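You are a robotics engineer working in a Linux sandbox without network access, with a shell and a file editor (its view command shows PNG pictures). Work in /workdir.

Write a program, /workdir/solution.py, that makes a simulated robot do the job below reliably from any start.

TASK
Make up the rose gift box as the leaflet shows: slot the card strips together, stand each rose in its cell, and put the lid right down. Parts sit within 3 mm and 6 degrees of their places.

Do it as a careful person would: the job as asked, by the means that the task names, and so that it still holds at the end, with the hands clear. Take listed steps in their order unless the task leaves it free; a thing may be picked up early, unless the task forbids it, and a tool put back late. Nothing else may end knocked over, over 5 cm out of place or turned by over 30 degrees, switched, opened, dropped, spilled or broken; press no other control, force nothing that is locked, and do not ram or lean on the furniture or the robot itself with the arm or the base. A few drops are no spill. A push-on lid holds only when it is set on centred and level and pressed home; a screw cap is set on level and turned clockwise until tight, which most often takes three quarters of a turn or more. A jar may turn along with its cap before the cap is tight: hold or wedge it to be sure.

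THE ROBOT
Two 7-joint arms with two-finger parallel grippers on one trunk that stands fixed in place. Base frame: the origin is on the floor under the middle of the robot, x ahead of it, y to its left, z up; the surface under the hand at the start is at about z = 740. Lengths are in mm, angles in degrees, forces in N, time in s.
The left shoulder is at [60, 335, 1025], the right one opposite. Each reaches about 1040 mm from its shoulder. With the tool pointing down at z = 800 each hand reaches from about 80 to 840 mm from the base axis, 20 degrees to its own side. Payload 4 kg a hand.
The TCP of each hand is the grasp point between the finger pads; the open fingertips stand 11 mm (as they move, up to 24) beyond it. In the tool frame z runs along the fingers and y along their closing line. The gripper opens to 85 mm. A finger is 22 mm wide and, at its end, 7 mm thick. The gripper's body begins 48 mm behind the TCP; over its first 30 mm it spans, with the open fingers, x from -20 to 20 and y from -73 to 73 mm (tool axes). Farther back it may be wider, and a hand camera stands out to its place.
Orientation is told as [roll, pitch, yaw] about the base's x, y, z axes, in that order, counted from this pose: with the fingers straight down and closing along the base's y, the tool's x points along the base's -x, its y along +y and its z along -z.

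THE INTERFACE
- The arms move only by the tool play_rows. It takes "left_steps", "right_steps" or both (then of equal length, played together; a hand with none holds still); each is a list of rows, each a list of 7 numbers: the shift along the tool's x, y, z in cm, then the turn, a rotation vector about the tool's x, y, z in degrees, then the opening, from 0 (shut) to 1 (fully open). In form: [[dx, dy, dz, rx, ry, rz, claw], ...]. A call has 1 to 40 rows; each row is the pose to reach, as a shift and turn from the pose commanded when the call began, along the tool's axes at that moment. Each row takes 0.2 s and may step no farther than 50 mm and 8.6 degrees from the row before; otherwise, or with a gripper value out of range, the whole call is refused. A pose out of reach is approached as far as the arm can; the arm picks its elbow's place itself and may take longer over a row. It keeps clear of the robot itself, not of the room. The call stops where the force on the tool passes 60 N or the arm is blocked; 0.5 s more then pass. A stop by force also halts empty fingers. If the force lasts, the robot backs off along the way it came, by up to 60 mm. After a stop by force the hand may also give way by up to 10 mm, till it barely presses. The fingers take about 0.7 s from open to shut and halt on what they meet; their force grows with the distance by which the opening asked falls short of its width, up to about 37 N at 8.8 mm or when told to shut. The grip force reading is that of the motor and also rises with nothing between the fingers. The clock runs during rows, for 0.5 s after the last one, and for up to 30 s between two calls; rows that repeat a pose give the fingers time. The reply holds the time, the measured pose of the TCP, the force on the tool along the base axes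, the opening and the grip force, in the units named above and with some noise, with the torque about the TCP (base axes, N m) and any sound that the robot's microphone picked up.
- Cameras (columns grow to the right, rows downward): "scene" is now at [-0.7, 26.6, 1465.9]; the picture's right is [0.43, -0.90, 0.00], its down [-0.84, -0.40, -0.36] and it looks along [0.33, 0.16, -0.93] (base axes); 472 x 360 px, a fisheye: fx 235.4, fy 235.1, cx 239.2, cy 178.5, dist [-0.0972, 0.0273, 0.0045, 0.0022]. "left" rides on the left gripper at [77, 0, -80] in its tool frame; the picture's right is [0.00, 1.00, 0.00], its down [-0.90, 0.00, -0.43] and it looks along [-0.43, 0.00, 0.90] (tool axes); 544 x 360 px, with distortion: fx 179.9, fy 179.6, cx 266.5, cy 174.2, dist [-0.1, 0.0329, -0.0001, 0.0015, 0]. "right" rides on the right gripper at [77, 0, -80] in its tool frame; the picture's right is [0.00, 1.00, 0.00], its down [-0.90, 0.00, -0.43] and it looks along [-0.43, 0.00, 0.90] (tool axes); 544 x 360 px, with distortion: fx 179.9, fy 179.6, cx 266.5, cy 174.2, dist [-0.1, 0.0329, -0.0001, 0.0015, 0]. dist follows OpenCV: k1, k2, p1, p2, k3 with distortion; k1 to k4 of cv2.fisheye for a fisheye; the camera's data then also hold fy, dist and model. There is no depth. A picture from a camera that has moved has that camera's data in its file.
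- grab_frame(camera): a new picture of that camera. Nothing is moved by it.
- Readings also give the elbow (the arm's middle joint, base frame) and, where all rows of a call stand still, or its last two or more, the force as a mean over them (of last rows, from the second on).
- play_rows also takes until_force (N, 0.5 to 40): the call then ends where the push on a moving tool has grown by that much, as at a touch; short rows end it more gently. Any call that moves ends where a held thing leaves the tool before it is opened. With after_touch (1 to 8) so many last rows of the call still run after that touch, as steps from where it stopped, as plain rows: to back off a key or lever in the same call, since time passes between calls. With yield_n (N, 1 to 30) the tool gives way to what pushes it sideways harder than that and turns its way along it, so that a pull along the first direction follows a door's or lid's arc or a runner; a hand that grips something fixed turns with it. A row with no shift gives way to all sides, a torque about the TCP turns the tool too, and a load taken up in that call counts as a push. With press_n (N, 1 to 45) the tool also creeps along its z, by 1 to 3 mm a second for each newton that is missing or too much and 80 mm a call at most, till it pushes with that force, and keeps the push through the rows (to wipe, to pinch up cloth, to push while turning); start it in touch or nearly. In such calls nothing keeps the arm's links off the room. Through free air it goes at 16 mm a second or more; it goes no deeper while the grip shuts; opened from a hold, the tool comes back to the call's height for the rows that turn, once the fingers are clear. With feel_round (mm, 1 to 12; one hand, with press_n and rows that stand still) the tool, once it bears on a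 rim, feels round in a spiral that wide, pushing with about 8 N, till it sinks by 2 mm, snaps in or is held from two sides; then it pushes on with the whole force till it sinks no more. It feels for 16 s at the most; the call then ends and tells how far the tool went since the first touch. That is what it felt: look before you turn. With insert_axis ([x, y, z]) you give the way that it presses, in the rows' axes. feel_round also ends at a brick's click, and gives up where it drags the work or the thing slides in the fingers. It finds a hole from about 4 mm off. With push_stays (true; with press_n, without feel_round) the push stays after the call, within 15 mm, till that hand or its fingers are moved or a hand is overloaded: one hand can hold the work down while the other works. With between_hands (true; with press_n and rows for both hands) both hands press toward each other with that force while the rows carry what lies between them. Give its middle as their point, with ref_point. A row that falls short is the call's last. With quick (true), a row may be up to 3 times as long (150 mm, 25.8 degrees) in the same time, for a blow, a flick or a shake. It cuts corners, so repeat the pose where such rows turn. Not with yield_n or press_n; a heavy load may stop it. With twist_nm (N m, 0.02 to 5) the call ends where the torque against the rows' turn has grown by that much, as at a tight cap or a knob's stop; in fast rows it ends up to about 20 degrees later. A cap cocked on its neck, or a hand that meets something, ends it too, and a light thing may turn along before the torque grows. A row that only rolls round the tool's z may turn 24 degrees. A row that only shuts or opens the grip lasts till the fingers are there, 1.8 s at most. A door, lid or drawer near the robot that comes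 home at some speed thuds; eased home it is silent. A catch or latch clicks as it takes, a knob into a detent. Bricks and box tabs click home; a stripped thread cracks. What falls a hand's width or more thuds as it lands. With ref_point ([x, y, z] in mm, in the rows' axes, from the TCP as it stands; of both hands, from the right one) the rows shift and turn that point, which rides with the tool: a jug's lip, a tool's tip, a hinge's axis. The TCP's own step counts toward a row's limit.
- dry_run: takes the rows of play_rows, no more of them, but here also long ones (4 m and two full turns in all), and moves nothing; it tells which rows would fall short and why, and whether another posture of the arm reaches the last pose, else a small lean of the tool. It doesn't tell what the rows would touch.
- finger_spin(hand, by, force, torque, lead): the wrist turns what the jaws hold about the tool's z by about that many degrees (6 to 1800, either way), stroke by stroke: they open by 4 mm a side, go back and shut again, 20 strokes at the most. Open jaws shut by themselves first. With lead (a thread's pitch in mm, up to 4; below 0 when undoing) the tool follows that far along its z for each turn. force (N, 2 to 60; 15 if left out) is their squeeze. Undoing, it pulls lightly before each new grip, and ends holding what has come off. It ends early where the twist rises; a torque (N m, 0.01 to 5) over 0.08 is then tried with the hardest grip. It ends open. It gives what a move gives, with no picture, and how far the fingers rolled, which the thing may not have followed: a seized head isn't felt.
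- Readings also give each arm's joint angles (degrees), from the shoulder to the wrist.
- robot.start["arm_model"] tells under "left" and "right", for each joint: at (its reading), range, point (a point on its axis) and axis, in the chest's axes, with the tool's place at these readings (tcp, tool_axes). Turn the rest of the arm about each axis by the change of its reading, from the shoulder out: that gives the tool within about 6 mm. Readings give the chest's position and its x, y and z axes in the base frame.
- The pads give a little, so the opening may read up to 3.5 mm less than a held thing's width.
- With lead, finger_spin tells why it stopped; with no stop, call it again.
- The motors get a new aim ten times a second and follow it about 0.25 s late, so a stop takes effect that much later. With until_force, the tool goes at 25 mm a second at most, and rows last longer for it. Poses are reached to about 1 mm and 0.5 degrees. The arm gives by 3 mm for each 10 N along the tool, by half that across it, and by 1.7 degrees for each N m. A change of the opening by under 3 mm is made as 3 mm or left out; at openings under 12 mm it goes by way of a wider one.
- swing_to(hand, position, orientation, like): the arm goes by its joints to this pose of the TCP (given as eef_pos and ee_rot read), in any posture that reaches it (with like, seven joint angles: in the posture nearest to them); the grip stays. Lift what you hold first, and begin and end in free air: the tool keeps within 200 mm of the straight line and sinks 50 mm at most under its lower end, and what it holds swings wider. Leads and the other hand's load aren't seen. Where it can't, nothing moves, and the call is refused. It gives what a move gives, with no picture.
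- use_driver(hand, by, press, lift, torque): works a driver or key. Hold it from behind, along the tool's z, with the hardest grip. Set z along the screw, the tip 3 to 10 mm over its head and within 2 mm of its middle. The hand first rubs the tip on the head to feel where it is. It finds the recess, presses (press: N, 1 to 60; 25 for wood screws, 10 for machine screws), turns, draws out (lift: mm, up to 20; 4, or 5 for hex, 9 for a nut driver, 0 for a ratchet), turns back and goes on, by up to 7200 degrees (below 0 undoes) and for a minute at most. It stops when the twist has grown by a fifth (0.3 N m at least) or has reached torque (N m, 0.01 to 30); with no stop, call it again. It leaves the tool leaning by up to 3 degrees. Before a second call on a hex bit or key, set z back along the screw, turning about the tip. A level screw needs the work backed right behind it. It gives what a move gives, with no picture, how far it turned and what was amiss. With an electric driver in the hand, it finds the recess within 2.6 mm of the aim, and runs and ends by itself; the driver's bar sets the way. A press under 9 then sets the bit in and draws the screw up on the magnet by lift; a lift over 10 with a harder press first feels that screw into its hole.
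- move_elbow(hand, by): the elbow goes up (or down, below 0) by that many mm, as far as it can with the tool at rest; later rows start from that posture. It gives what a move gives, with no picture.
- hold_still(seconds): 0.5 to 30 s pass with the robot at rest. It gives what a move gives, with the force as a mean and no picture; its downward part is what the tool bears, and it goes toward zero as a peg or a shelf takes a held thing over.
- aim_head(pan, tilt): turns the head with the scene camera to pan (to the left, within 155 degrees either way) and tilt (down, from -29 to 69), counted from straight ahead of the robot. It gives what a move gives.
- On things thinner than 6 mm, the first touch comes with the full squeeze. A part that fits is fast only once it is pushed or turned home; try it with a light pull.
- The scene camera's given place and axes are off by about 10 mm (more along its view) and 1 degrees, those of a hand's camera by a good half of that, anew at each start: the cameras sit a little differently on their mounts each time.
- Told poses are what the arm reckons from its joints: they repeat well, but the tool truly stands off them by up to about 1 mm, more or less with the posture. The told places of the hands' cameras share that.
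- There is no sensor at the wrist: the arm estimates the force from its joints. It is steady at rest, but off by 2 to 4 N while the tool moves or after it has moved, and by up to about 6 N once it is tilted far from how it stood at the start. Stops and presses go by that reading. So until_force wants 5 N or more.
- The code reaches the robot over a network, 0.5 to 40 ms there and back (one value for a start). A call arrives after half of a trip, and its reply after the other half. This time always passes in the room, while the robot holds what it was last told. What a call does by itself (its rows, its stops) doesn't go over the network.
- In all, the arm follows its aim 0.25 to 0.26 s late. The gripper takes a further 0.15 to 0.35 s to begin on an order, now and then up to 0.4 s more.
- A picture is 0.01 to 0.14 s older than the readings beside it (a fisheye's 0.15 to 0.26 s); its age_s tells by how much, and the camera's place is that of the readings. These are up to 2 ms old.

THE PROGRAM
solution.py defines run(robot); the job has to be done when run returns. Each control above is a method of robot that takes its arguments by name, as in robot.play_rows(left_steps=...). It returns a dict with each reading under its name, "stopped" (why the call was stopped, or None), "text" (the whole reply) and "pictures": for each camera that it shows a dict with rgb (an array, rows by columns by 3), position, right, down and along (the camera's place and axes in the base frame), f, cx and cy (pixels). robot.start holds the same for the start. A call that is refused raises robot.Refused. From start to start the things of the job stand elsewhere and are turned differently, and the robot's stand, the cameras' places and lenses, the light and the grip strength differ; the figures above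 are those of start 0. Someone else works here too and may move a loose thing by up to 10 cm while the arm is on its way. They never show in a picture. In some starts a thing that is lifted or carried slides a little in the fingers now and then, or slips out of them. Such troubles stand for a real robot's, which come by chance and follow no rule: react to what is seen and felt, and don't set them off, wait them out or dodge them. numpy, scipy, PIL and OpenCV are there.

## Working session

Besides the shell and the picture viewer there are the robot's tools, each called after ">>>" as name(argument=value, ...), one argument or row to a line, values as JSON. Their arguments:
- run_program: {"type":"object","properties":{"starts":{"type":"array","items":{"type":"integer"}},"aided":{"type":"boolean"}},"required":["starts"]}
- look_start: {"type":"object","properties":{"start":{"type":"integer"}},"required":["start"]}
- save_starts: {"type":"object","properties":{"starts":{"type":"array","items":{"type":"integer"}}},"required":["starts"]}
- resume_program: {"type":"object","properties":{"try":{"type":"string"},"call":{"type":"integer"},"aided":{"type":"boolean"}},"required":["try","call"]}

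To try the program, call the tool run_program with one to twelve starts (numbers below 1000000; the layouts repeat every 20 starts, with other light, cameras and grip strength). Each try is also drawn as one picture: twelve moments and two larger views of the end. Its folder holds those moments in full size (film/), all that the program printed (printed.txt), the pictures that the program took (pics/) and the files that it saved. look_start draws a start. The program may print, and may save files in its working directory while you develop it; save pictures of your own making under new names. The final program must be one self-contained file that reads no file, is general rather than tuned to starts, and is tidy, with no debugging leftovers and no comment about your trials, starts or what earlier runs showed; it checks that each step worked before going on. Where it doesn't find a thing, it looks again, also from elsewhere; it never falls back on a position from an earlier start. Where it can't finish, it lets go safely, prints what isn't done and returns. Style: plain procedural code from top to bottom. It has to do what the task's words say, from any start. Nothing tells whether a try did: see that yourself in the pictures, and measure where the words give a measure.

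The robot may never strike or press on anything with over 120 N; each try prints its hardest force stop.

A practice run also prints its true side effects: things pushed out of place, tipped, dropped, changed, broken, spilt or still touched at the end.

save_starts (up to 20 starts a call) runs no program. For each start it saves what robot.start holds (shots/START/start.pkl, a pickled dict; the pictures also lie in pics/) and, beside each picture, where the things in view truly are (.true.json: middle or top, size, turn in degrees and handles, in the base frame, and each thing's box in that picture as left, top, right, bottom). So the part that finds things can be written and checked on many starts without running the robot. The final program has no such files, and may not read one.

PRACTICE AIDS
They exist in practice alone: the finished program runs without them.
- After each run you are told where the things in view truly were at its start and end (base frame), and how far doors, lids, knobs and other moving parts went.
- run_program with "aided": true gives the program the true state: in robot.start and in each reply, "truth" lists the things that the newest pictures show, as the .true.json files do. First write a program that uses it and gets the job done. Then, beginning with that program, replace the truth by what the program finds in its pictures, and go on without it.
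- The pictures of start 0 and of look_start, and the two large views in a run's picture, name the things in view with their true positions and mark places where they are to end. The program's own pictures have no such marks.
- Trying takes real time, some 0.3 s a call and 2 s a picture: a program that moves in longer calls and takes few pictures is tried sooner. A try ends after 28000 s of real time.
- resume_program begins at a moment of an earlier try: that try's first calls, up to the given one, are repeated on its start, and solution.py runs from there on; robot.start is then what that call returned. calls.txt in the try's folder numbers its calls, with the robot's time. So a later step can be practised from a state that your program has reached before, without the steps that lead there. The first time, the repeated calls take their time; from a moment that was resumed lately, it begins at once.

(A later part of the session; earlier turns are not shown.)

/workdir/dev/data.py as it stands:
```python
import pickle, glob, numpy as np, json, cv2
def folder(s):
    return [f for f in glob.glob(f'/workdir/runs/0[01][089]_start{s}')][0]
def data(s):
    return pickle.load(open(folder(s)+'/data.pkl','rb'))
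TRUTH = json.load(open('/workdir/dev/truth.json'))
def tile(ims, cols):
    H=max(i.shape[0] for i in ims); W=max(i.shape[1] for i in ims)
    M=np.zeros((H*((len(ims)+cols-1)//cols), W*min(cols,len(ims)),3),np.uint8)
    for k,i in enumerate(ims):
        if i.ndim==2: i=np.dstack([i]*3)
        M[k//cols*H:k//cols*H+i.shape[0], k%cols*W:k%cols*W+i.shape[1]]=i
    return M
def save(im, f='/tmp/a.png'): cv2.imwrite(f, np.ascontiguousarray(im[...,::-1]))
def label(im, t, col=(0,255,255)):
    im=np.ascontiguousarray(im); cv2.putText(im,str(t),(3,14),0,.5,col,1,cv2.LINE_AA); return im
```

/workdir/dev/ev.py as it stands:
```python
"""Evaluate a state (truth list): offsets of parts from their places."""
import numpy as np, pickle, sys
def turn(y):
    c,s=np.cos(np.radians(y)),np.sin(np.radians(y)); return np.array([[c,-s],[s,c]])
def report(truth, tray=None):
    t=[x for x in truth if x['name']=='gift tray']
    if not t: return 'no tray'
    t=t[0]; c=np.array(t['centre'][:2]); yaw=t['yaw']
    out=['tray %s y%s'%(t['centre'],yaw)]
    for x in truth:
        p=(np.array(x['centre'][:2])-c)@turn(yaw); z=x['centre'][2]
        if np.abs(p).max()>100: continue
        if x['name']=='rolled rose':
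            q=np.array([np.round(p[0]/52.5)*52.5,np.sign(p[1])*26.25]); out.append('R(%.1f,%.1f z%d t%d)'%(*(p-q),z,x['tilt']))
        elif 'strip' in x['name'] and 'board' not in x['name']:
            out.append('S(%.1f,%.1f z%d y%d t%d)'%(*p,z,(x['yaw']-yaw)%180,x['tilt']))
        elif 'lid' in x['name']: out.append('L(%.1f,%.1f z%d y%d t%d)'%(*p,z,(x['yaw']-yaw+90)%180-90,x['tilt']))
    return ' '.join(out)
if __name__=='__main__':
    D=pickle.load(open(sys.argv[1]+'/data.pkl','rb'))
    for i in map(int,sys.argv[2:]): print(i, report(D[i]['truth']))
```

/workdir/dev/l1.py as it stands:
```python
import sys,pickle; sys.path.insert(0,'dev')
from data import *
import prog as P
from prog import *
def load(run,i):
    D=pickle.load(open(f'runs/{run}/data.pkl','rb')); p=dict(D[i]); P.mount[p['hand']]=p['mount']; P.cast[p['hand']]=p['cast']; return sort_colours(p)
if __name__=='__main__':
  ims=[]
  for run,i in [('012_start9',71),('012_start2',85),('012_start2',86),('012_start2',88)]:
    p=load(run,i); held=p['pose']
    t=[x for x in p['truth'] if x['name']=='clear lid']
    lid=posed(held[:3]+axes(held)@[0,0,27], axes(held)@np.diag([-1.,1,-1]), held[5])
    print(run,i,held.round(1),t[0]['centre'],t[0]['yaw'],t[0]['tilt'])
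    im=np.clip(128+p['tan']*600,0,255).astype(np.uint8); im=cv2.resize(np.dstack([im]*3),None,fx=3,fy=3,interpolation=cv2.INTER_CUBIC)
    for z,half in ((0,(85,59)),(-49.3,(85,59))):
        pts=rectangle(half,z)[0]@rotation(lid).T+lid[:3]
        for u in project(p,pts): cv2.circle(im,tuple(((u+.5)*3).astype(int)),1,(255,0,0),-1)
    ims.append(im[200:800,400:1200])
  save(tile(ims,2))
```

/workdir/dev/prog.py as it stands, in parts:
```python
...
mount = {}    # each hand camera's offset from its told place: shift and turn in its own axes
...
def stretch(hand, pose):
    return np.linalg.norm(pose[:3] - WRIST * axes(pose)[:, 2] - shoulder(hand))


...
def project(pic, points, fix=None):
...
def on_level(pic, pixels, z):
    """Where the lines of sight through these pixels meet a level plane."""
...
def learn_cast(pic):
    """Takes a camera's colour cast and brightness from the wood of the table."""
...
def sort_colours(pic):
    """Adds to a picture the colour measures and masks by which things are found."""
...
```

View /tmp/a.png

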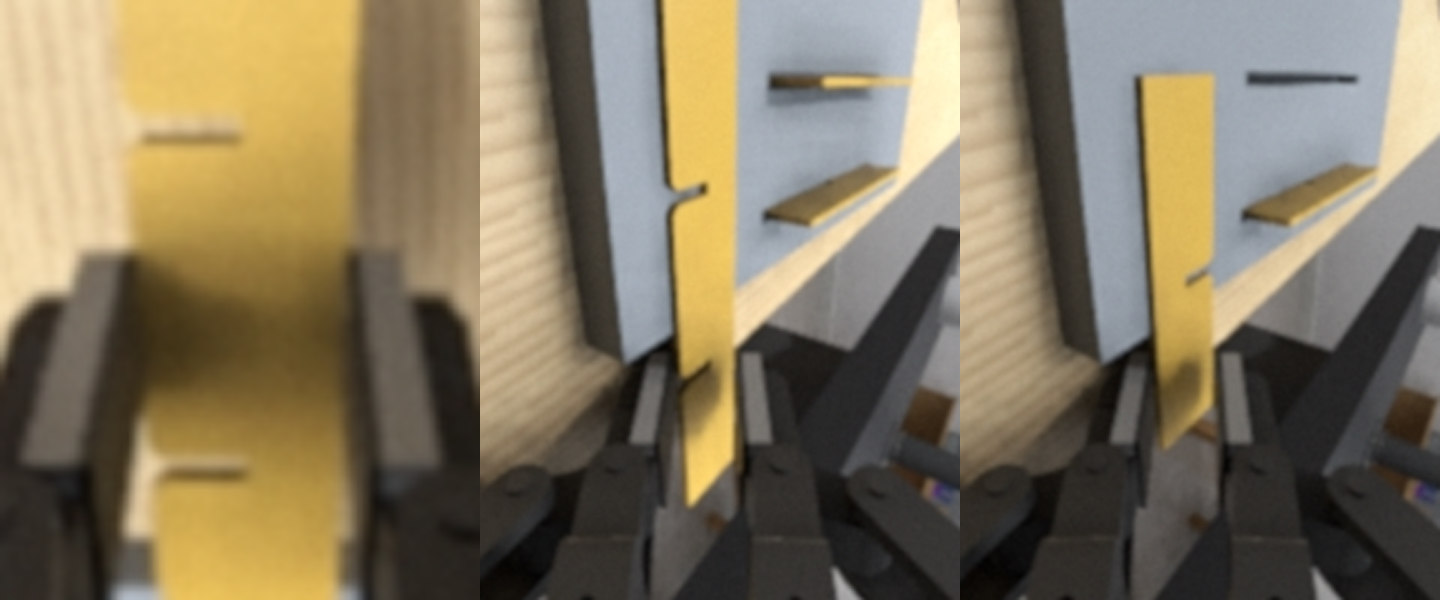

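```bash
cd /workdir && grep -h MISS runs/013_start[1567]/log.txt | cut -c1-200 | sed 's/stopped in row/row/' ; cat > dev/r1.py <<'EOF'
import sys; sys.path.insert(0,'dev')
from l1 import *
import ev
np.set_printoptions(suppress=True,precision=1,linewidth=150)
ims=[]
for run in ['013_start1','013_start5','013_start6','013_start7']:
    D=pickle.load(open(f'runs/{run}/data.pkl','rb'))
    i=len(D)-5; p=load(run,i); print(run,i,p['hand'],ev.report(D[i]['truth']))
    c=project(p,np.array([[*p['scene']['tray'][:2],770]]))[0].astype(int)
    crop=lambda im: cv2.resize(im[c[1]-80:c[1]+70,c[0]-65:c[0]+65],None,fx=3,fy=3,interpolation=cv2.INTER_CUBIC)
    ims.append((crop(p['rgb']),crop(np.clip(128-p['blue']*80,0,255).astype(np.uint8))))
save(tile([a for a,b in ims]+[b for a,b in ims],4))
EOF
python3 dev/r1.py
```

```text
      71 l [508.4, -23.7, 782.0, 0.0, 0.0, 91.0] e [0.3, -0.2, 10.8, -0.3, 0.2, -0.3] F [0.7, 0.2, 0.8] w 2.4 MISS J [27, 52, -21, 78, 21, 54, 36] row 14 (left hand): the force on the tool 
      209 r [337.9, -302.2, 818.3, -0.1, 45.0, -121.9] e [2.7, -2.7, 13.6, -0.6, 0.3, 0.1] F [0.7, -1.8, -1.6] w 41.9 MISS J [-91, 81, -86, 145, 82, 35, 8]  H:rolled r[1, 0, 12] y97 t135
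      210 r [337.9, -302.2, 786.3, -0.1, 45.0, -121.9] e [2.8, -2.8, 25.7, -1.0, -0.1, -0.2] F [-0.1, -1.1, 0.0] w 41.9 MISS J [-90, 88, -86, 145, 87, 41, 6]  H:rolled r[1, 0, 12] y97 t135
      211 r [337.9, -302.2, 786.3, -0.1, 45.0, -121.9] e [2.7, -2.8, 11.6, -1.0, 0.0, -0.3] F [-0.5, -1.3, -1.3] w 41.9 MISS J [-90, 93, -86, 145, 90, 45, 5]  H:rolled r[1, 0, 12] y97 t135
      226 r [337.6, -302.1, 854.2, 0.2, 45.0, -121.9] e [1.1, -1.1, 6.3, 0.2, 0.1, 0.3] F [0.6, 0.9, -2.7] w 41.6 MISS J [-92, 71, -87, 145, 72, 28, 13]  H:rolled r[0, -1, 13] y99 t68
      227 r [337.6, -302.1, 816.2, 0.2, 45.0, -121.9] e [2.5, -1.6, 33.6, -0.4, -0.1, -0.1] F [0.6, -0.9, -0.9] w 41.6 MISS J [-91, 74, -86, 145, 76, 30, 11]  H:rolled r[0, 0, 13] y99 t69
      228 r [337.6, -302.1, 784.2, 0.2, 45.0, -121.9] e [2.8, -2.8, 42.0, -0.5, 0.0, 0.5] F [0.7, -1.2, -0.8] w 41.6 MISS J [-90, 83, -86, 145, 84, 37, 7]  H:rolled r[0, 0, 13] y99 t69
      229 r [337.6, -302.1, 784.2, 0.2, 45.0, -121.9] e [3.4, -3.9, 22.5, -0.5, 0.1, 0.4] F [-0.1, -1.5, -1.6] w 41.6 MISS J [-90, 90, -86, 145, 89, 43, 6]  H:rolled r[0, 0, 14] y100 t68
      245 r [337.8, -302.1, 816.5, -0.4, 45.0, -121.9] e [1.4, -1.1, 18.8, -0.8, 0.3, -0.6] F [0.0, -0.5, -1.0] w 41.9 MISS J [-91, 80, -86, 145, 81, 34, 8]  H:rolled r[1, 0, 11] y112 t4
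013_start1 78 left tray [648.0, 108.0, 755.0] y61.0 S(-0.9,-0.5 z757 y0 t0) S(25.5,-0.7 z757 y90 t0) S(-25.9,-0.7 z757 y90 t0) R(-0.4,0.3 z764 t0) R(-0.7,-0.3 z764 t0) R(-0.6,0.3 z764 t0) R(0.1,0.6 z764 t0) R(-0.2,-0.2 z764 t0) R(-0.5,-0.8 z764 t0)
013_start5 82 left tray [484.0, -56.0, 755.0] y-179.0 S(1.0,1.0 z757 y0 t0) S(27.0,0.5 z757 y90 t0) S(-25.0,0.4 z757 y90 t0) R(0.9,-0.3 z764 t0) R(0.5,0.7 z764 t0) R(1.0,-0.2 z764 t0) R(1.0,-0.9 z764 t0) R(0.5,0.2 z764 t0) R(1.0,-0.7 z764 t0)
013_start6 74 left tray [472.0, 59.0, 755.0] y-116.0 S(0.0,0.0 z757 y0 t0) S(26.4,0.6 z757 y90 t0) S(-25.9,0.7 z757 y90 t0) R(-0.9,-1.1 z764 t0) R(-0.2,-0.8 z764 t0) R(0.3,-1.4 z764 t0) R(-0.8,-2.2 z764 t0) R(-1.2,-1.0 z764 t0) R(-0.4,-0.7 z764 t0)
013_start7 72 left tray [607.0, 109.0, 755.0] y101.0 S(-1.2,-0.8 z757 y0 t0) S(25.5,0.1 z757 y90 t0) S(-26.7,-0.9 z757 y90 t0) R(-0.4,0.3 z764 t0) R(0.2,1.2 z764 t0) R(-0.3,1.3 z764 t0) R(-0.3,0.9 z764 t0) R(0.1,0.8 z764 t0) R(-0.4,0.8 z764 t0)
```

View /tmp/a.png

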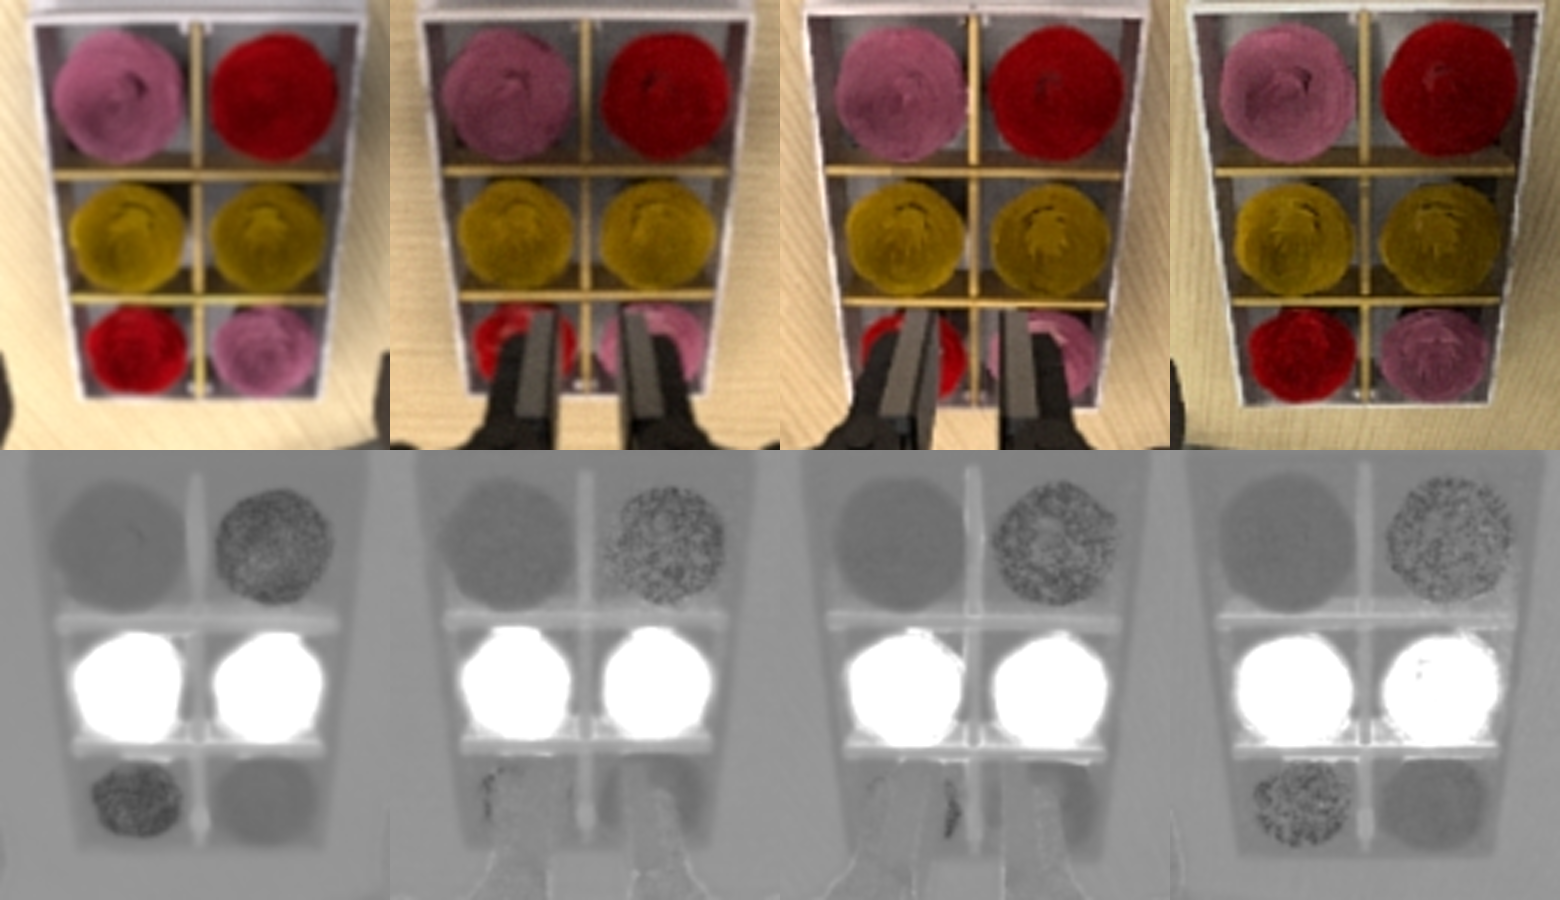

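```bash
cd /workdir && cat > dev/r2.py <<'EOF'
import sys; sys.path.insert(0,'dev')
from l1 import *
np.set_printoptions(suppress=True,precision=2,linewidth=170)
for g,e in [([337.9,-302.2,818.3,-.1,45,-121.9],[2.7,-2.7,13.6,-.6,.3,.1]),([337.6,-302.1,854.2,.2,45,-121.9],[1.1,-1.1,6.3,.2,.1,.3]),([337.6,-302.1,784.2,.2,45,-121.9],[3.4,-3.9,22.5,-.5,.1,.4])]:
    print(stretch('right',np.array(g)),stretch('right',np.array(g)+e))
import glob
rows=[]
for s in range(20):
    D=data(s); T=TRUTH[str(s)]; ys=[];gs=[]
    for p in D:
        p=dict(p)
        if 'hand' not in p or 'pose' not in p: continue
        p.setdefault('width',85)
        P.mount[p['hand']]=np.zeros(6)
        try:
            learn_cast(p) if p['pose'][2]>1000 else None
            sort_colours(p)
        except Exception as ex: continue
        m=(p['blue']<-.58)&(p['warm']<.7)&(p['warm']>-.05)&~p['hidden']
        lab,n=ndimage.label(m)
        for k in range(1,n+1):
            c=lab==k
            if c.sum()<60: continue
            yy,xx=np.nonzero(c); w=on_level(p,[[xx.mean(),yy.mean()]],765)[0]
            t=min(T,key=lambda t:np.linalg.norm(t['centre'][:2]-w[:2]))
            if np.linalg.norm(t['centre'][:2]-w[:2])>25: continue
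            if t['name']=='rolled rose':
                e=ndimage.binary_erosion(c,iterations=2)
                if e.sum()>30 and np.median(p['warm'][e])<.6: ys.append(np.percentile(p['blue'][e],[50,90]))
            elif 'strip' in t['name'] and 'board' not in t['name']: gs.append(np.percentile(p['blue'][c],[1,50]))
    print(s,'rose med/90 max',np.max(ys,0) if ys else None,'strip 1/med min',np.min(gs,0) if gs else None,len(ys),len(gs))
EOF
python3 dev/r2.py
```

```text
223.9600991100231 232.55036217640313
226.95497940398087 229.94015456521223
222.78311277385652 231.10990948638494
0 rose med/90 max [-1.55 -1.11] strip 1/med min [-0.95 -0.68] 29 4
1 rose med/90 max [-2.24 -1.42] strip 1/med min [-0.77 -0.7 ] 25 8
2 rose med/90 max [-1.4  -1.09] strip 1/med min [-0.89 -0.76] 22 12
3 rose med/90 max [-2.25 -1.6 ] strip 1/med min [-0.94 -0.7 ] 24 5
4 rose med/90 max [-2.01 -1.28] strip 1/med min [-0.92 -0.77] 32 8
5 rose med/90 max [-2.12 -1.14] strip 1/med min [-0.81 -0.71] 29 9
6 rose med/90 max [-1.92 -1.41] strip 1/med min [-0.88 -0.65] 27 5
7 rose med/90 max [-2.16 -1.55] strip 1/med min [-0.97 -0.68] 23 4
8 rose med/90 max [-1.86 -1.45] strip 1/med min [-0.91 -0.73] 30 6
9 rose med/90 max [-1.44 -1.15] strip 1/med min [-0.87 -0.7 ] 30 9
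10 rose med/90 max [-1.68 -1.45] strip 1/med min [-0.92 -0.72] 25 8
11 rose med/90 max [-1.69 -1.03] strip 1/med min [-0.87 -0.69] 27 6
12 rose med/90 max [-1.73 -1.32] strip 1/med min [-0.85 -0.69] 27 4
13 rose med/90 max [-1.82 -1.11] strip 1/med min [-0.89 -0.71] 26 7
14 rose med/90 max [-2.33 -1.64] strip 1/med min [-0.89 -0.72] 25 6
15 rose med/90 max [-2.21 -1.41] strip 1/med min [-0.96 -0.69] 25 5
16 rose med/90 max [-1.65 -1.34] strip 1/med min [-0.95 -0.72] 28 12
17 rose med/90 max [-1.92 -1.19] strip 1/med min [-0.94 -0.73] 29 7
18 rose med/90 max [-2.22 -1.67] strip 1/med min [-0.85 -0.67] 25 7
19 rose med/90 max [-1.72 -1.3 ] strip 1/med min [-0.83 -0.67] 28 3
```

```bash
cd /workdir && ls dev && wc -l dev/p1.py dev/p2.py dev/shim.py && cat dev/p1.py
```

```text
build.sh
c1.py
c2.py
c3.py
c4.py
c5.py
c6.py
c7.py
c8.py
c9.py
data.py
e1.py
ev.py
eye.py
fix.pkl
l1.py
l2.py
l3.py
lib0.py
mont.py
motion.py
p1.py
p2.py
prog.py
r1.py
r2.py
shim.py
slides.py
t1.py
truth.json
v0.py
x1.py
x2.py
xb.sh
xlib.py
  570 dev/p1.py
  463 dev/p2.py
   58 dev/shim.py
 1091 total
"""Makes up the rose gift box: card grid, six roses, lid.

Lengths are in mm and angles in degrees. A pose is [x, y, z, roll, pitch, yaw] of a hand;
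a spot is [x, y, yaw] of a thing that lies level.
"""
import cv2
import numpy as np
from scipy import ndimage
from scipy.optimize import least_squares
from scipy.spatial.transform import Rotation

# The things.
TABLE, FLOOR, BOARD, RIM = 740., 744., 754., 770.    # heights: table, tray's floor, boards, tray's rim and strips
CREST, WALL, FLANGE = (79.45, 53.45), (80.4, 54.4), (87.2, 61.1)    # half sizes of the tray
BOARD_HALF = (130, 115)
LONG, SHORT, PITCH = 155., 102., 52.5    # lengths of the strips, pitch of the cells
CELLS = [("red", -1, 1), ("yellow", 0, 1), ("pink", 1, 1), ("pink", -1, -1), ("yellow", 0, -1), ("red", 1, -1)]
BASE = np.array([[-19.7, 12.7], [-12.3, 12]])    # a rose's outline, as rings of (height, radius)
ROSE = np.r_[BASE, [[3, 21.7], [5.6, 21.7], [12, 18.8], [18.5, 13]]]
RIBBON_WIDE, RIBBON_LONG, RIBBON_DROP = 6.85, 58.85, 44.5
LID_TOP, LID_HIGH = (84.3, 58.3), 49.3

# The robot.
SIDE = {"left": 1, "right": -1}
POSTURE = [0, 25, -25, 90, 12, 70, 70]
WRIST, REACH = 310., 714.    # TCP to wrist; the most that is asked from shoulder to wrist
TIP_SHUT, TIP_ROSE = 24., 22.    # fingertips beyond the TCP
CLEAR, HIGH = 880., 1030.    # TCP heights for carrying and for an overview

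robot = None
now = {}    # the newest readings
aim = {}    # each hand's commanded pose
opening = {}    # each hand's commanded opening
mount = {}    # each hand camera's offset from its told place: shift and turn in its own axes
cast = {}    # each hand camera's colour cast and brightness
scene = {}    # spots of the tray, the rose board and the leaflet


# ---------------------------------------------------------------- geometry

def turn(yaw):
    c, s = np.cos(np.radians(yaw)), np.sin(np.radians(yaw))
    return np.array([[c, -s, 0], [s, c, 0], [0, 0, 1]])


def place(spot, points):
    """Points given in a thing's own frame, in the base frame."""
    return np.asarray(points, float) @ turn(spot[2]).T + [spot[0], spot[1], 0]


def local(spot, points):
    return (np.asarray(points, float) - [spot[0], spot[1], 0]) @ turn(spot[2])


def rotation(pose):
    return Rotation.from_euler("xyz", pose[3:], degrees=True).as_matrix()


def axes(pose):
    """The tool's x, y and z as columns."""
    return rotation(pose) * [-1, 1, -1]


def nearest(angle, to, period=360):
    return angle + period * np.round((to - angle) / period)


def posed(position, matrix, yaw):
    """The pose of a position and a rotation matrix, with its yaw counted near the given one."""
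    pose = np.r_[position, Rotation.from_matrix(matrix).as_euler("xyz", degrees=True)]
    pose[5] = nearest(pose[5], yaw)
    return pose


def raised(pose, by):
    return pose + np.array([0, 0, by, 0, 0, 0])


def grid(xs, ys, z):
    x, y = np.meshgrid(xs, ys, indexing="ij")
    return np.stack([x, y, np.full(x.shape, z, float)], -1)


def extent(rings, slope):
    """How far a body of rings reaches in a direction whose cosine to their axis is slope."""
    slope = np.asarray(slope)[..., None]
    return (rings[:, 0] * slope + rings[:, 1] * np.sqrt(np.maximum(1 - slope ** 2, 1e-9))).max(-1)


# ---------------------------------------------------------------- moving

def shoulder(hand):
    return np.array([60, 335 * SIDE[hand], 1025.])


def bearing(hand, point):
    return np.degrees(np.arctan2(point[1] - shoulder(hand)[1], point[0] - shoulder(hand)[0]))


def wrist_yaw(hand, point, twist):
    """The hand's yaw over a point, for a twist of the wrist; it can twist from 0 to 360."""
    return bearing(hand, point) + SIDE[hand] * twist


def easy_yaw(hand, point, yaw, period=180):
    """Of the yaws that do the same job, the one that is well within the wrist's range."""
    return nearest(yaw, wrist_yaw(hand, point, 125), period)


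def stretch(hand, pose):
    return np.linalg.norm(pose[:3] - WRIST * axes(pose)[:, 2] - shoulder(hand))


def within_reach(hand, pose, pivot=None):
    """The pose, leant toward the shoulder about pivot as far as the arm needs to reach it."""
    pose = np.array(pose, float)
    pivot = pose[:3].copy() if pivot is None else np.asarray(pivot, float)
    lean = Rotation.from_rotvec(turn(bearing(hand, pose))[:, 1] * -.25, degrees=True).as_matrix()
    for _ in range(200):
        if stretch(hand, pose) <= REACH:
            break
        pose = posed(pivot + lean @ (pose[:3] - pivot), lean @ rotation(pose), pose[5])
    return pose


def measured(hand):
    pose = np.r_[now[hand + "_eef_pos"], now[hand + "_ee_rot"]].astype(float)
    pose[5] = nearest(pose[5], aim[hand][5])
    return pose


def width(hand):
    return now[hand + "_grip_width"]


def move(hand, goal, step=40., hold=0, **options):
    """Moves a hand in a straight line. Tells whether it got there."""
    change = goal - aim[hand]
    count = int(np.ceil(max(np.linalg.norm(change[:3]) / step, abs(change[3:]).sum() / 8.3, 1)))
    path = list(np.linspace(aim[hand], goal, count + 1)[1:]) + [np.array(goal, float)] * hold
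    batch = 40 if abs(change[3:]).sum() < 150 else 18
    for first in range(0, len(path), batch):
        start, frame, part = aim[hand], axes(aim[hand]), path[first:first + batch]
        rows = [[*(pose[:3] - start[:3]) @ frame / 10,
                 *Rotation.from_matrix(frame.T @ axes(pose)).as_rotvec(degrees=True), opening[hand] / 85]
                for pose in part]
        now.update(robot.play_rows(**{hand + "_steps": np.array(rows).tolist()}, **options))
        aim[hand] = part[-1]
        miss = measured(hand) - aim[hand]
        if now["stopped"] or np.linalg.norm(miss[:3]) > 5 or abs(miss[3:]).max() > 2.5:
            aim[hand] = measured(hand)
            return False
    return True


def feel(hand, goal, step=3., force=8):
    """Moves slowly and stops at a touch. Tells how far from the goal the hand is left."""
    for _ in range(2):
        if move(hand, goal, step, until_force=force):
            break
    return np.linalg.norm(measured(hand)[:3] - goal[:3])


def grip(hand, to):
    opening[hand] = to
    move(hand, aim[hand], hold=3)
    return width(hand)


def rise(hand, z=CLEAR, step=25.):
    if aim[hand][2] < z - 1:
        move(hand, within_reach(hand, raised(aim[hand], z - aim[hand][2])), step)


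def travel(hand, goal, z=CLEAR):
    """Goes to a pose by way of a height at which nothing stands."""
    rise(hand, z)
    if goal[2] < z - 1:
        move(hand, within_reach(hand, raised(goal, z - goal[2])))
    return move(hand, goal, hold=1)


def park(hand):
    """Takes a hand up and aside, and puts its arm into the usual posture."""
    rise(hand, 950)
    pose = np.array([400, 380 * SIDE[hand], HIGH, 0, 0, 90 * SIDE[hand]])
    if abs(aim[hand][1]) < 300 and aim[hand][2] < HIGH - 20 or aim[hand][0] > 550:
        move(hand, np.r_[pose[:2], HIGH, 0, 0, aim[hand][5]])
    now.update(robot.swing_to(hand=hand, position=pose[:3].tolist(), orientation=pose[3:].tolist(), like=POSTURE))
    aim[hand] = pose


# ---------------------------------------------------------------- pictures

def camera(pic, fix=None):
    fix = mount[pic["hand"]] if fix is None else fix
    frame = np.array([pic["right"], pic["down"], pic["along"]], float).T
    return pic["position"] + frame @ fix[:3], frame @ Rotation.from_rotvec(fix[3:], degrees=True).as_matrix()


def project(pic, points, fix=None):
    origin, frame = camera(pic, fix)
    seen = (np.asarray(points, float) - origin) @ frame
    x, y = np.moveaxis(seen[..., :2] / np.maximum(seen[..., 2:], 1), -1, 0)
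    k1, k2, p1, p2, k3 = pic["dist"]
    r = x * x + y * y
    gain = 1 + r * (k1 + r * (k2 + r * k3))
    return np.stack([pic["cx"] + pic["f"] * (x * gain + 2 * p1 * x * y + p2 * (r + 2 * x * x)),
                     pic["cy"] + pic["fy"] * (y * gain + p1 * (r + 2 * y * y) + 2 * p2 * x * y)], -1)


def on_level(pic, pixels, z):
    """Where the lines of sight through these pixels meet a level plane."""
    lens = np.array([[pic["f"], 0, pic["cx"]], [0, pic["fy"], pic["cy"]], [0, 0, 1]])
    flat = cv2.undistortPointsIter(np.array(pixels, float).reshape(-1, 1, 2), lens, np.array(pic["dist"], float),
                                   None, None, (cv2.TERM_CRITERIA_COUNT, 30, 0))[:, 0]
    origin, frame = camera(pic)
    ways = np.c_[flat, np.ones(len(flat))] @ frame.T
    return origin + ways * (z - origin[2]) / ways[:, 2:]


def sample(image, pixels, outside=0.):
    where = np.clip(pixels, -9, 9999).astype(np.float32).reshape(-1, pixels.shape[-2], 2)
    values = cv2.remap(image.astype(np.float32), where, None, cv2.INTER_LINEAR, borderValue=[outside] * 4)
    return values.reshape(pixels.shape[:-1] + image.shape[2:])


def hues(rgb):
    """Red against green and blue against green, as logarithms: shade doesn't change them."""
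    light = np.log(rgb.astype(np.float32) + 6)
    return light[..., 0] - light[..., 1], light[..., 2] - light[..., 1]


def learn_cast(pic):
    """Takes a camera's colour cast and brightness from the wood of the table."""
    x, y = pic["position"][:2]
    rgb = sample(pic["rgb"], project(pic, grid(np.arange(380, 760, 4), y + np.arange(-250, 250, 4), TABLE)))
    warm, blue = hues(rgb)
    wood = (blue < -.14) & (blue > -.5) & (warm > .04) & (warm < .35) & (rgb[..., 1] > 80)
    cast[pic["hand"]] = np.median(warm[wood]) - .15, np.median(blue[wood]) + .26, np.median(rgb[wood][:, 0])


def gripper_mask(pic):
    """The pixels that the hand itself hides; with a wide margin till the camera's true place is known."""
    half, tip = pic["width"] / 2, TIP_SHUT - 13 * (pic["width"] / 85) ** 2.6
    parts = [[(x, y, z) for x in (-20, 20) for y in (-45, 45) for z in (-48, -70)]]
    for side in (-1, 1):
        finger = ((11, half, tip), (11, half + 8, tip), (11, half + 15, tip - 16), (11, half, tip - 40))
        links = ((20, half + 1, tip - 40), (14, half + 29, tip - 42), (14, 75, -68), (20, 6, -70))
        parts += [[(x * way, side * y, z) for x, y, z in part for way in (-1, 1)] for part in (finger, links)]
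    mask = np.zeros(pic["rgb"].shape[:2], np.uint8)
    for part in parts:
        pixels = project(pic, pic["pose"][:3] + np.array(part) @ axes(pic["pose"]).T)
        cv2.fillConvexPoly(mask, cv2.convexHull(np.clip(pixels, -2000, 2000).astype(np.int32)), 1)
    return ndimage.distance_transform_edt(mask == 0) < (4 if mount[pic["hand"]].any() else 16)


def sort_colours(pic):
    """Adds to a picture the colour measures and masks by which things are found."""
    red_cast, blue_cast, exposure = cast[pic["hand"]]
    smooth = cv2.GaussianBlur(pic["rgb"].astype(np.float32), (0, 0), .6)
    warm, blue = hues(smooth)
    warm, blue = warm - red_cast, blue - blue_cast
    level = pic["rgb"] / exposure * np.exp([-red_cast, 0, -blue_cast])
    pic.update(warm=warm, blue=blue, light=level.mean(-1), tan=level[..., 1] - level[..., 2])
    pic["hidden"] = gripper_mask(pic)
    pic["wood"] = (blue < -.13) & (blue > -.48) & (warm > -.02) & (warm < .32)
    pic["purple"] = (blue > .3) & (blue > warm + .05)
    pic["green"] = warm < -.1
    pic["yellow"] = (blue < -.58) & (warm < .7) & (warm > -.05)
    deep = (warm > .8) & (blue < .6 * warm) & ((warm > 1.15) | (blue < .1))
    pic["red"] = (warm > .55) & ndimage.binary_dilation(deep, iterations=2)
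    pic["pink"] = (warm > .24) & (blue > -.1) & ~pic["purple"] & ~ndimage.binary_dilation(deep, iterations=3)
    return pic


def look(hand):
    pic = dict(robot.grab_frame(camera=hand)["pictures"][hand], hand=hand, pose=measured(hand), width=width(hand))
    if hand not in cast:
        learn_cast(pic)
    return sort_colours(pic)


def view(hand, target, distance, yaw, slant=25.5, pitch=0.):
    """The pose from which a hand's camera sees target from a distance, slant off the fingers' direction."""
    pose = np.array([0, 0, 0, 0, pitch, yaw], float)
    sight = distance * np.array([-np.sin(np.radians(slant)), 0, np.cos(np.radians(slant))])
    pose[:3] = target - axes(pose) @ (sight + [77, 0, -80])
    return within_reach(hand, pose, target)


def look_from(hand, pose):
    travel(hand, pose, min(CLEAR, pose[2]))
    return look(hand)


def overview(hand, places):
    """Pictures from high above these places."""
    pics = []
    for x, y in places:
        travel(hand, within_reach(hand, [min(x, 580), y, HIGH, 0, 0, 90 * SIDE[hand]]), 950)
        pics.append(look(hand))
    return pics


def table_map(pics, name, xs, ys, z):
    """A measure laid out on a level plane, each place from the nearest picture that shows it; else nan."""
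    points = grid(xs, ys, z)
    best, values = np.full(points.shape[:2], np.inf), np.full(points.shape[:2], np.nan)
    for pic in pics:
        pixels = project(pic, points)
        distance = np.linalg.norm(points - camera(pic)[0], axis=-1)
        better = (distance < best) & (sample(pic["hidden"], pixels, 1) == 0)
        best[better], values[better] = distance[better], sample(pic[name], pixels)[better]
    return values


def around(centre, half, step):
    return [middle + np.arange(-half, half + 1, step) for middle in centre[:2]]


def best_match(values, xs, ys, pattern, size, yaws=range(0, 180, 3)):
    """The spot where a map is highest on a pattern's inner part and lowest on its outer part, and by how much."""
    step = xs[1] - xs[0]
    steps = step * np.arange(-(size // step), size // step + 1)
    found = []
    for yaw in yaws:
        inner, outer = pattern(*np.moveaxis((grid(steps, steps, 0) @ turn(yaw))[..., :2], -1, 0))
        score = cv2.filter2D(values.astype(np.float32), -1, inner / inner.sum() - outer / outer.sum(),
                             borderType=cv2.BORDER_REPLICATE)
        i, j = np.unravel_index(score.argmax(), score.shape)
        found.append((score[i, j], xs[i], ys[j], yaw))
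    score, *spot = max(found)
    return np.array(spot, float), score


def box_pattern(half_x, half_y):
    def pattern(x, y):
        out = np.maximum(abs(x) - half_x, abs(y) - half_y)
        return (out < -2) & (out > -25), (out > 2) & (out < 14)
    return pattern


def seek(pic, image, points, along, outward, reach, ridge=False, fix=None):
    """Looks across lines of a model for the steepest rise outward, or for the brightest ridge.

    Gives the pixels found, the directions in which they were sought, and their strength (0 if none).
    """
    centre = project(pic, points, fix)
    tangent = project(pic, points + along, fix) - centre
    tangent /= np.maximum(np.linalg.norm(tangent, axis=1, keepdims=True), 1e-9)
    normal = tangent[:, ::-1] * [1, -1]
    normal *= np.where(((project(pic, points + outward, fix) - centre) * normal).sum(1) < 0, -1, 1)[:, None]
    steps = np.arange(-reach - 3, reach + 3.1, .25)
    pixels = centre[:, None] + steps[:, None] * normal[:, None]
    profile = sum(sample(image, pixels + k * tangent[:, None]) for k in range(-2, 3)) / 5
    answer = ndimage.gaussian_filter1d(profile, 3, order=1, mode="nearest") * 4
    if ridge:
        answer = -np.gradient(answer, axis=1) * 4
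    peak = answer[:, 12:-12].argmax(1) + 12
    before, top, after = (answer[np.arange(len(peak)), peak + k] for k in (-1, 0, 1))
    shift = steps[peak] + .125 * (before - after) / np.minimum(before + after - 2 * top, -1e-9)
    good = (top >= before) & (top >= after) & (sample(pic["hidden"], pixels, 1).max(1) == 0)
    return centre + np.clip(shift, -reach, reach)[:, None] * normal, normal, top * good


def misfit(pic, marks, points, fix=None):
    """How far, in pixels, points lie off the marks (point, pixel, direction) that were found for them."""
    return ((project(pic, points, fix) - marks[:, 3:5]) * marks[:, 5:7]).sum(1)


def settle(errors, start, reach):
    """A least-squares fit that lets strays count for little."""
    return least_squares(errors, start, loss="soft_l1" if reach > 3 else "cauchy", f_scale=1 if reach > 3 else .4)


# ---------------------------------------------------------------- the tray

def rectangle(half, z):
    """Points round a level rectangle, with the way along it and the way out of it at each."""
    rows = []
    for out in np.array([[1, 0, 0], [-1, 0, 0], [0, 1, 0], [0, -1, 0]]):
        way = out[[1, 0, 2]]
        length = abs(way[:2]) @ half - 8
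        rows += [(out * [*half, 0] + t * way + [0, 0, z], way, out)
                 for t in np.linspace(-length, length, 24 if out[1] else 16)]
    return [np.array(part, float) for part in zip(*rows)]


def tray_marks(pic, tray, reach, fix=None):
    """Marks on the tray's outline against the wood and, in a close search, on the crest of its rim."""
    crest, along, outward = rectangle(CREST, RIM)
    along, outward = along @ turn(tray[2]).T, outward @ turn(tray[2]).T
    edges = np.array([rectangle(*edge)[0] for edge in ((WALL, RIM), (FLANGE, FLOOR), (FLANGE, TABLE))])
    sight = place(tray, edges) - camera(pic, fix)[0]
    outline = edges[((sight * outward).sum(-1) / -sight[..., 2]).argmax(0), np.arange(len(crest))]
    marks = []
    for points, image, ridge in [(outline, "tan", False)] + [(crest, "light", True)] * (reach <= 3):
        pixel, normal, strength = seek(pic, pic[image], place(tray, points), along, outward, reach, ridge, fix)
        marks.append(np.c_[points, pixel, normal][strength > .012])
    return np.concatenate(marks)


def spot_tray(pics, near, half):
    """The tray's rough spot: a patch of its size that is no wood and has wood all round it."""
    xs, ys = around(near, half, 3.)
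    wood = np.nan_to_num(table_map(pics, "wood", xs, ys, 762), nan=.5)
    spot, score = best_match(1 - wood, xs, ys, box_pattern(85, 59), 120)
    spot[2] = nearest(spot[2], near[2], 180)
    return spot if score > .5 else None


def track_tray(pic, tray):
    """The tray's exact spot from one picture and a rough spot; or None."""
    for reach in (7, 4, 2):
        marks = tray_marks(pic, tray, reach)
        if len(marks) < 30:
            return None
        fit = settle(lambda spot: misfit(pic, marks, place(spot, marks[:, :3])), tray, reach)
        tray = fit.x
    close, ends = abs(fit.fun) < .8, abs(marks[:, 0]) > CREST[0] - 1
    return tray if min((close & ends).sum(), (close & ~ends).sum()) >= 14 else None


def fit_tray(pic, near):
    tray = spot_tray([pic], near, 210)
    return None if tray is None else track_tray(pic, tray)


def search_tray(hand):
    """Looks for the tray from high above, from one place after the other."""
    near = scene.get("tray", [560, 20, 0])
    for dx, dy in ((-40, 0), (-80, -110), (0, 110)):
        tray = spot_tray(overview(hand, [(near[0] + dx, near[1] + dy)]), near, 330)
        if tray is not None:
            scene["tray"] = tray
            yield tray


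def calibrate(hand):
    """Finds how a hand's camera truly sits, from views of the tray's rim from all sides."""
    for tray in search_tray(hand):
        pics, marks = [], []
        for twist, aside, pitch in ((35, 0, 0), (100, 0, 0), (180, 90, 0), (180, -90, 0), (180, 0, 25), (270, 0, 0)):
            yaw = wrist_yaw(hand, tray, twist)
            pic = look_from(hand, view(hand, place([*tray[:2], yaw], [0, aside, RIM]), 195, yaw, pitch=pitch))
            spot = spot_tray([pic], tray, 150)
            if spot is not None:
                pics.append(pic)
                marks.append(tray_marks(pic, spot, 7))
        if len(pics) < 5:
            continue

        def errors(x):
            return np.concatenate([misfit(pic, found, place(x[6:], found[:, :3]), x[:6])
                                   for pic, found in zip(pics, marks)] + [x[:6] / [25, 25, 40, 3, 3, 3]])

        x = settle(errors, np.r_[mount[hand], tray], 7).x
        for reach in (4, 2.5, 2):
            marks = [tray_marks(pic, x[6:], reach, x[:6]) for pic in pics]
            fit = settle(errors, x, reach)
            x = fit.x
        if all((abs(misfit(pic, found, place(x[6:], found[:, :3]), x[:6])) < .8).sum() > 50
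               for pic, found in zip(pics, marks)):
            mount[hand], scene["tray"] = x[:6], x[6:]
            return
    raise RuntimeError("the tray isn't to be found")


def find_tray(hand, yaw, height=195):
    """Measures the tray afresh with the hand at a yaw counted from the tray's own. Gives the picture."""
    for tray in (tray for trays in ([scene["tray"]], search_tray(hand)) for tray in trays):
        pic = look_from(hand, view(hand, place(tray, [0, 0, RIM]), height, easy_yaw(hand, tray, tray[2] + yaw)))
        fitted = fit_tray(pic, tray)
        if fitted is not None:
            scene["tray"] = fitted
            return pic
    raise RuntimeError("the tray isn't to be found")


# ---------------------------------------------------------------- the strips

def spot_strip(pics, length):
    """A strip's rough spot: a golden line of its length on the grey board."""
    def pattern(x, y):
        x, y = abs(x) - length / 2, abs(y)
        return (x < -2) & (y < 1.5), (x < 14) & (y < 14) & ((y > 8) | (x > 5) & (y < 3))

    xs, ys = around([520, 340], 330, 1.5)
    gold = np.clip(np.nan_to_num(table_map(pics, "blue", xs, ys, 765), nan=-1) / -.2, 0, 1)
    spot, score = best_match(gold, xs, ys, pattern, 96)
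    return spot if score > .7 else None


def strip_end(pic, spot, x, z, reach):
    """Where a strip's top edge ends, near x along spot's line; None if no end shows there."""
    way = turn(spot[2])
    pixel, _, strength = seek(pic, -pic["tan"], place(spot, [[x, 0, z]]), way[:, 1], np.sign(x) * way[:, 0], reach)
    return local(spot, on_level(pic, pixel, z))[0, 0] - .5 * np.sign(x) if strength[0] > .012 else None


def fit_strip(pic, spot, length):
    """A standing strip's exact spot, from a picture taken over its rear end; or None."""
    line = np.linspace([8 - length / 2, 0, RIM], [length / 2 - 8, 0, RIM], 24)
    for reach in (12, 3):
        pixel, normal, strength = seek(pic, pic["tan"], place(spot, line), *turn(spot[2]).T[:2], reach, ridge=True)
        marks = np.c_[line, pixel, normal][strength > .012]
        if len(marks) < 12:
            return None
        spot = settle(lambda x: np.r_[misfit(pic, marks, place(x, marks[:, :3])), local(spot, [*x[:2], 0])[0]],
                      spot, reach).x
    rear = strip_end(pic, spot, -length / 2, RIM, 14)
    if rear is None:
        return None
    spot = np.r_[place(spot, [rear + length / 2, 0, 0])[:2], spot[2]]
    return spot if strip_end(pic, spot, length / 2, RIM, 4) is not None else None


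def take_strip(length, ahead):
    """Draws a strip out of its board, held that far ahead of its middle."""
    for dx, dy in ((0, 0), (-60, 80), (40, -80), (-80, -40)):
        spot = spot_strip(overview("left", [(500 + dx, 330 + dy)]), length)
        if spot is None:
            continue
        spot[2] = easy_yaw("left", spot, spot[2])
        opening["left"] = 30
        over = np.r_[place(spot, [ahead + 6, 0, 835]), 0, 0, spot[2]]
        travel("left", over)
        spot = fit_strip(look("left"), spot, length)
        if spot is None:
            continue
        pose = np.r_[place(spot, [ahead, 0, RIM - 11 + TIP_SHUT]), 0, 0, spot[2]]
        opening["left"] = 20
        move("left", raised(pose, 22))
        if feel("left", pose) < 3 and 1 < grip("left", 0) < 5:
            move("left", raised(pose, 20), 4)
            return pose
        grip("left", 20)
    raise RuntimeError("a card strip isn't to be found")


def slot_strip(length, x, yaw):
    """Takes a strip and slots it into the tray at x along it, turned by yaw against it."""
    ahead = 8 if length == LONG else 32
    source = take_strip(length, ahead)
    seat = source[2]
    for dx, dy in ((0, 0), (0, 0), (1, 0), (-1, 0), (0, 1.2), (0, -1.2)):
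        pic = find_tray("left", yaw)
        held = measured("left")
        if width("left") < 1:
            raise RuntimeError("a card strip has slipped out of the hand")
        rear = strip_end(pic, held[[0, 1, 5]], -ahead - length / 2, held[2] - seat + RIM, 20)
        offset = ahead if rear is None else -rear - length / 2
        tray = scene["tray"]
        slot = np.r_[place(tray, [x, 0, 0])[:2], easy_yaw("left", tray, tray[2] + yaw)]
        pose = within_reach("left", np.r_[place(slot, [offset + dx, dy, seat]), 0, 0, slot[2]])
        move("left", raised(pose, 45))
        move("left", raised(pose, 30), 5, hold=1)
        if feel("left", raised(pose, -1), 2) < 3:
            grip("left", 14)
            move("left", raised(pose, 25), 8)
            return
        move("left", raised(pose, 35), 5)
    raise RuntimeError("a card strip doesn't go into its slots")


def make_grid():
    slot_strip(LONG, 0, 0)
    for x in (-PITCH / 2, PITCH / 2):
        slot_strip(SHORT, x, 90)
```

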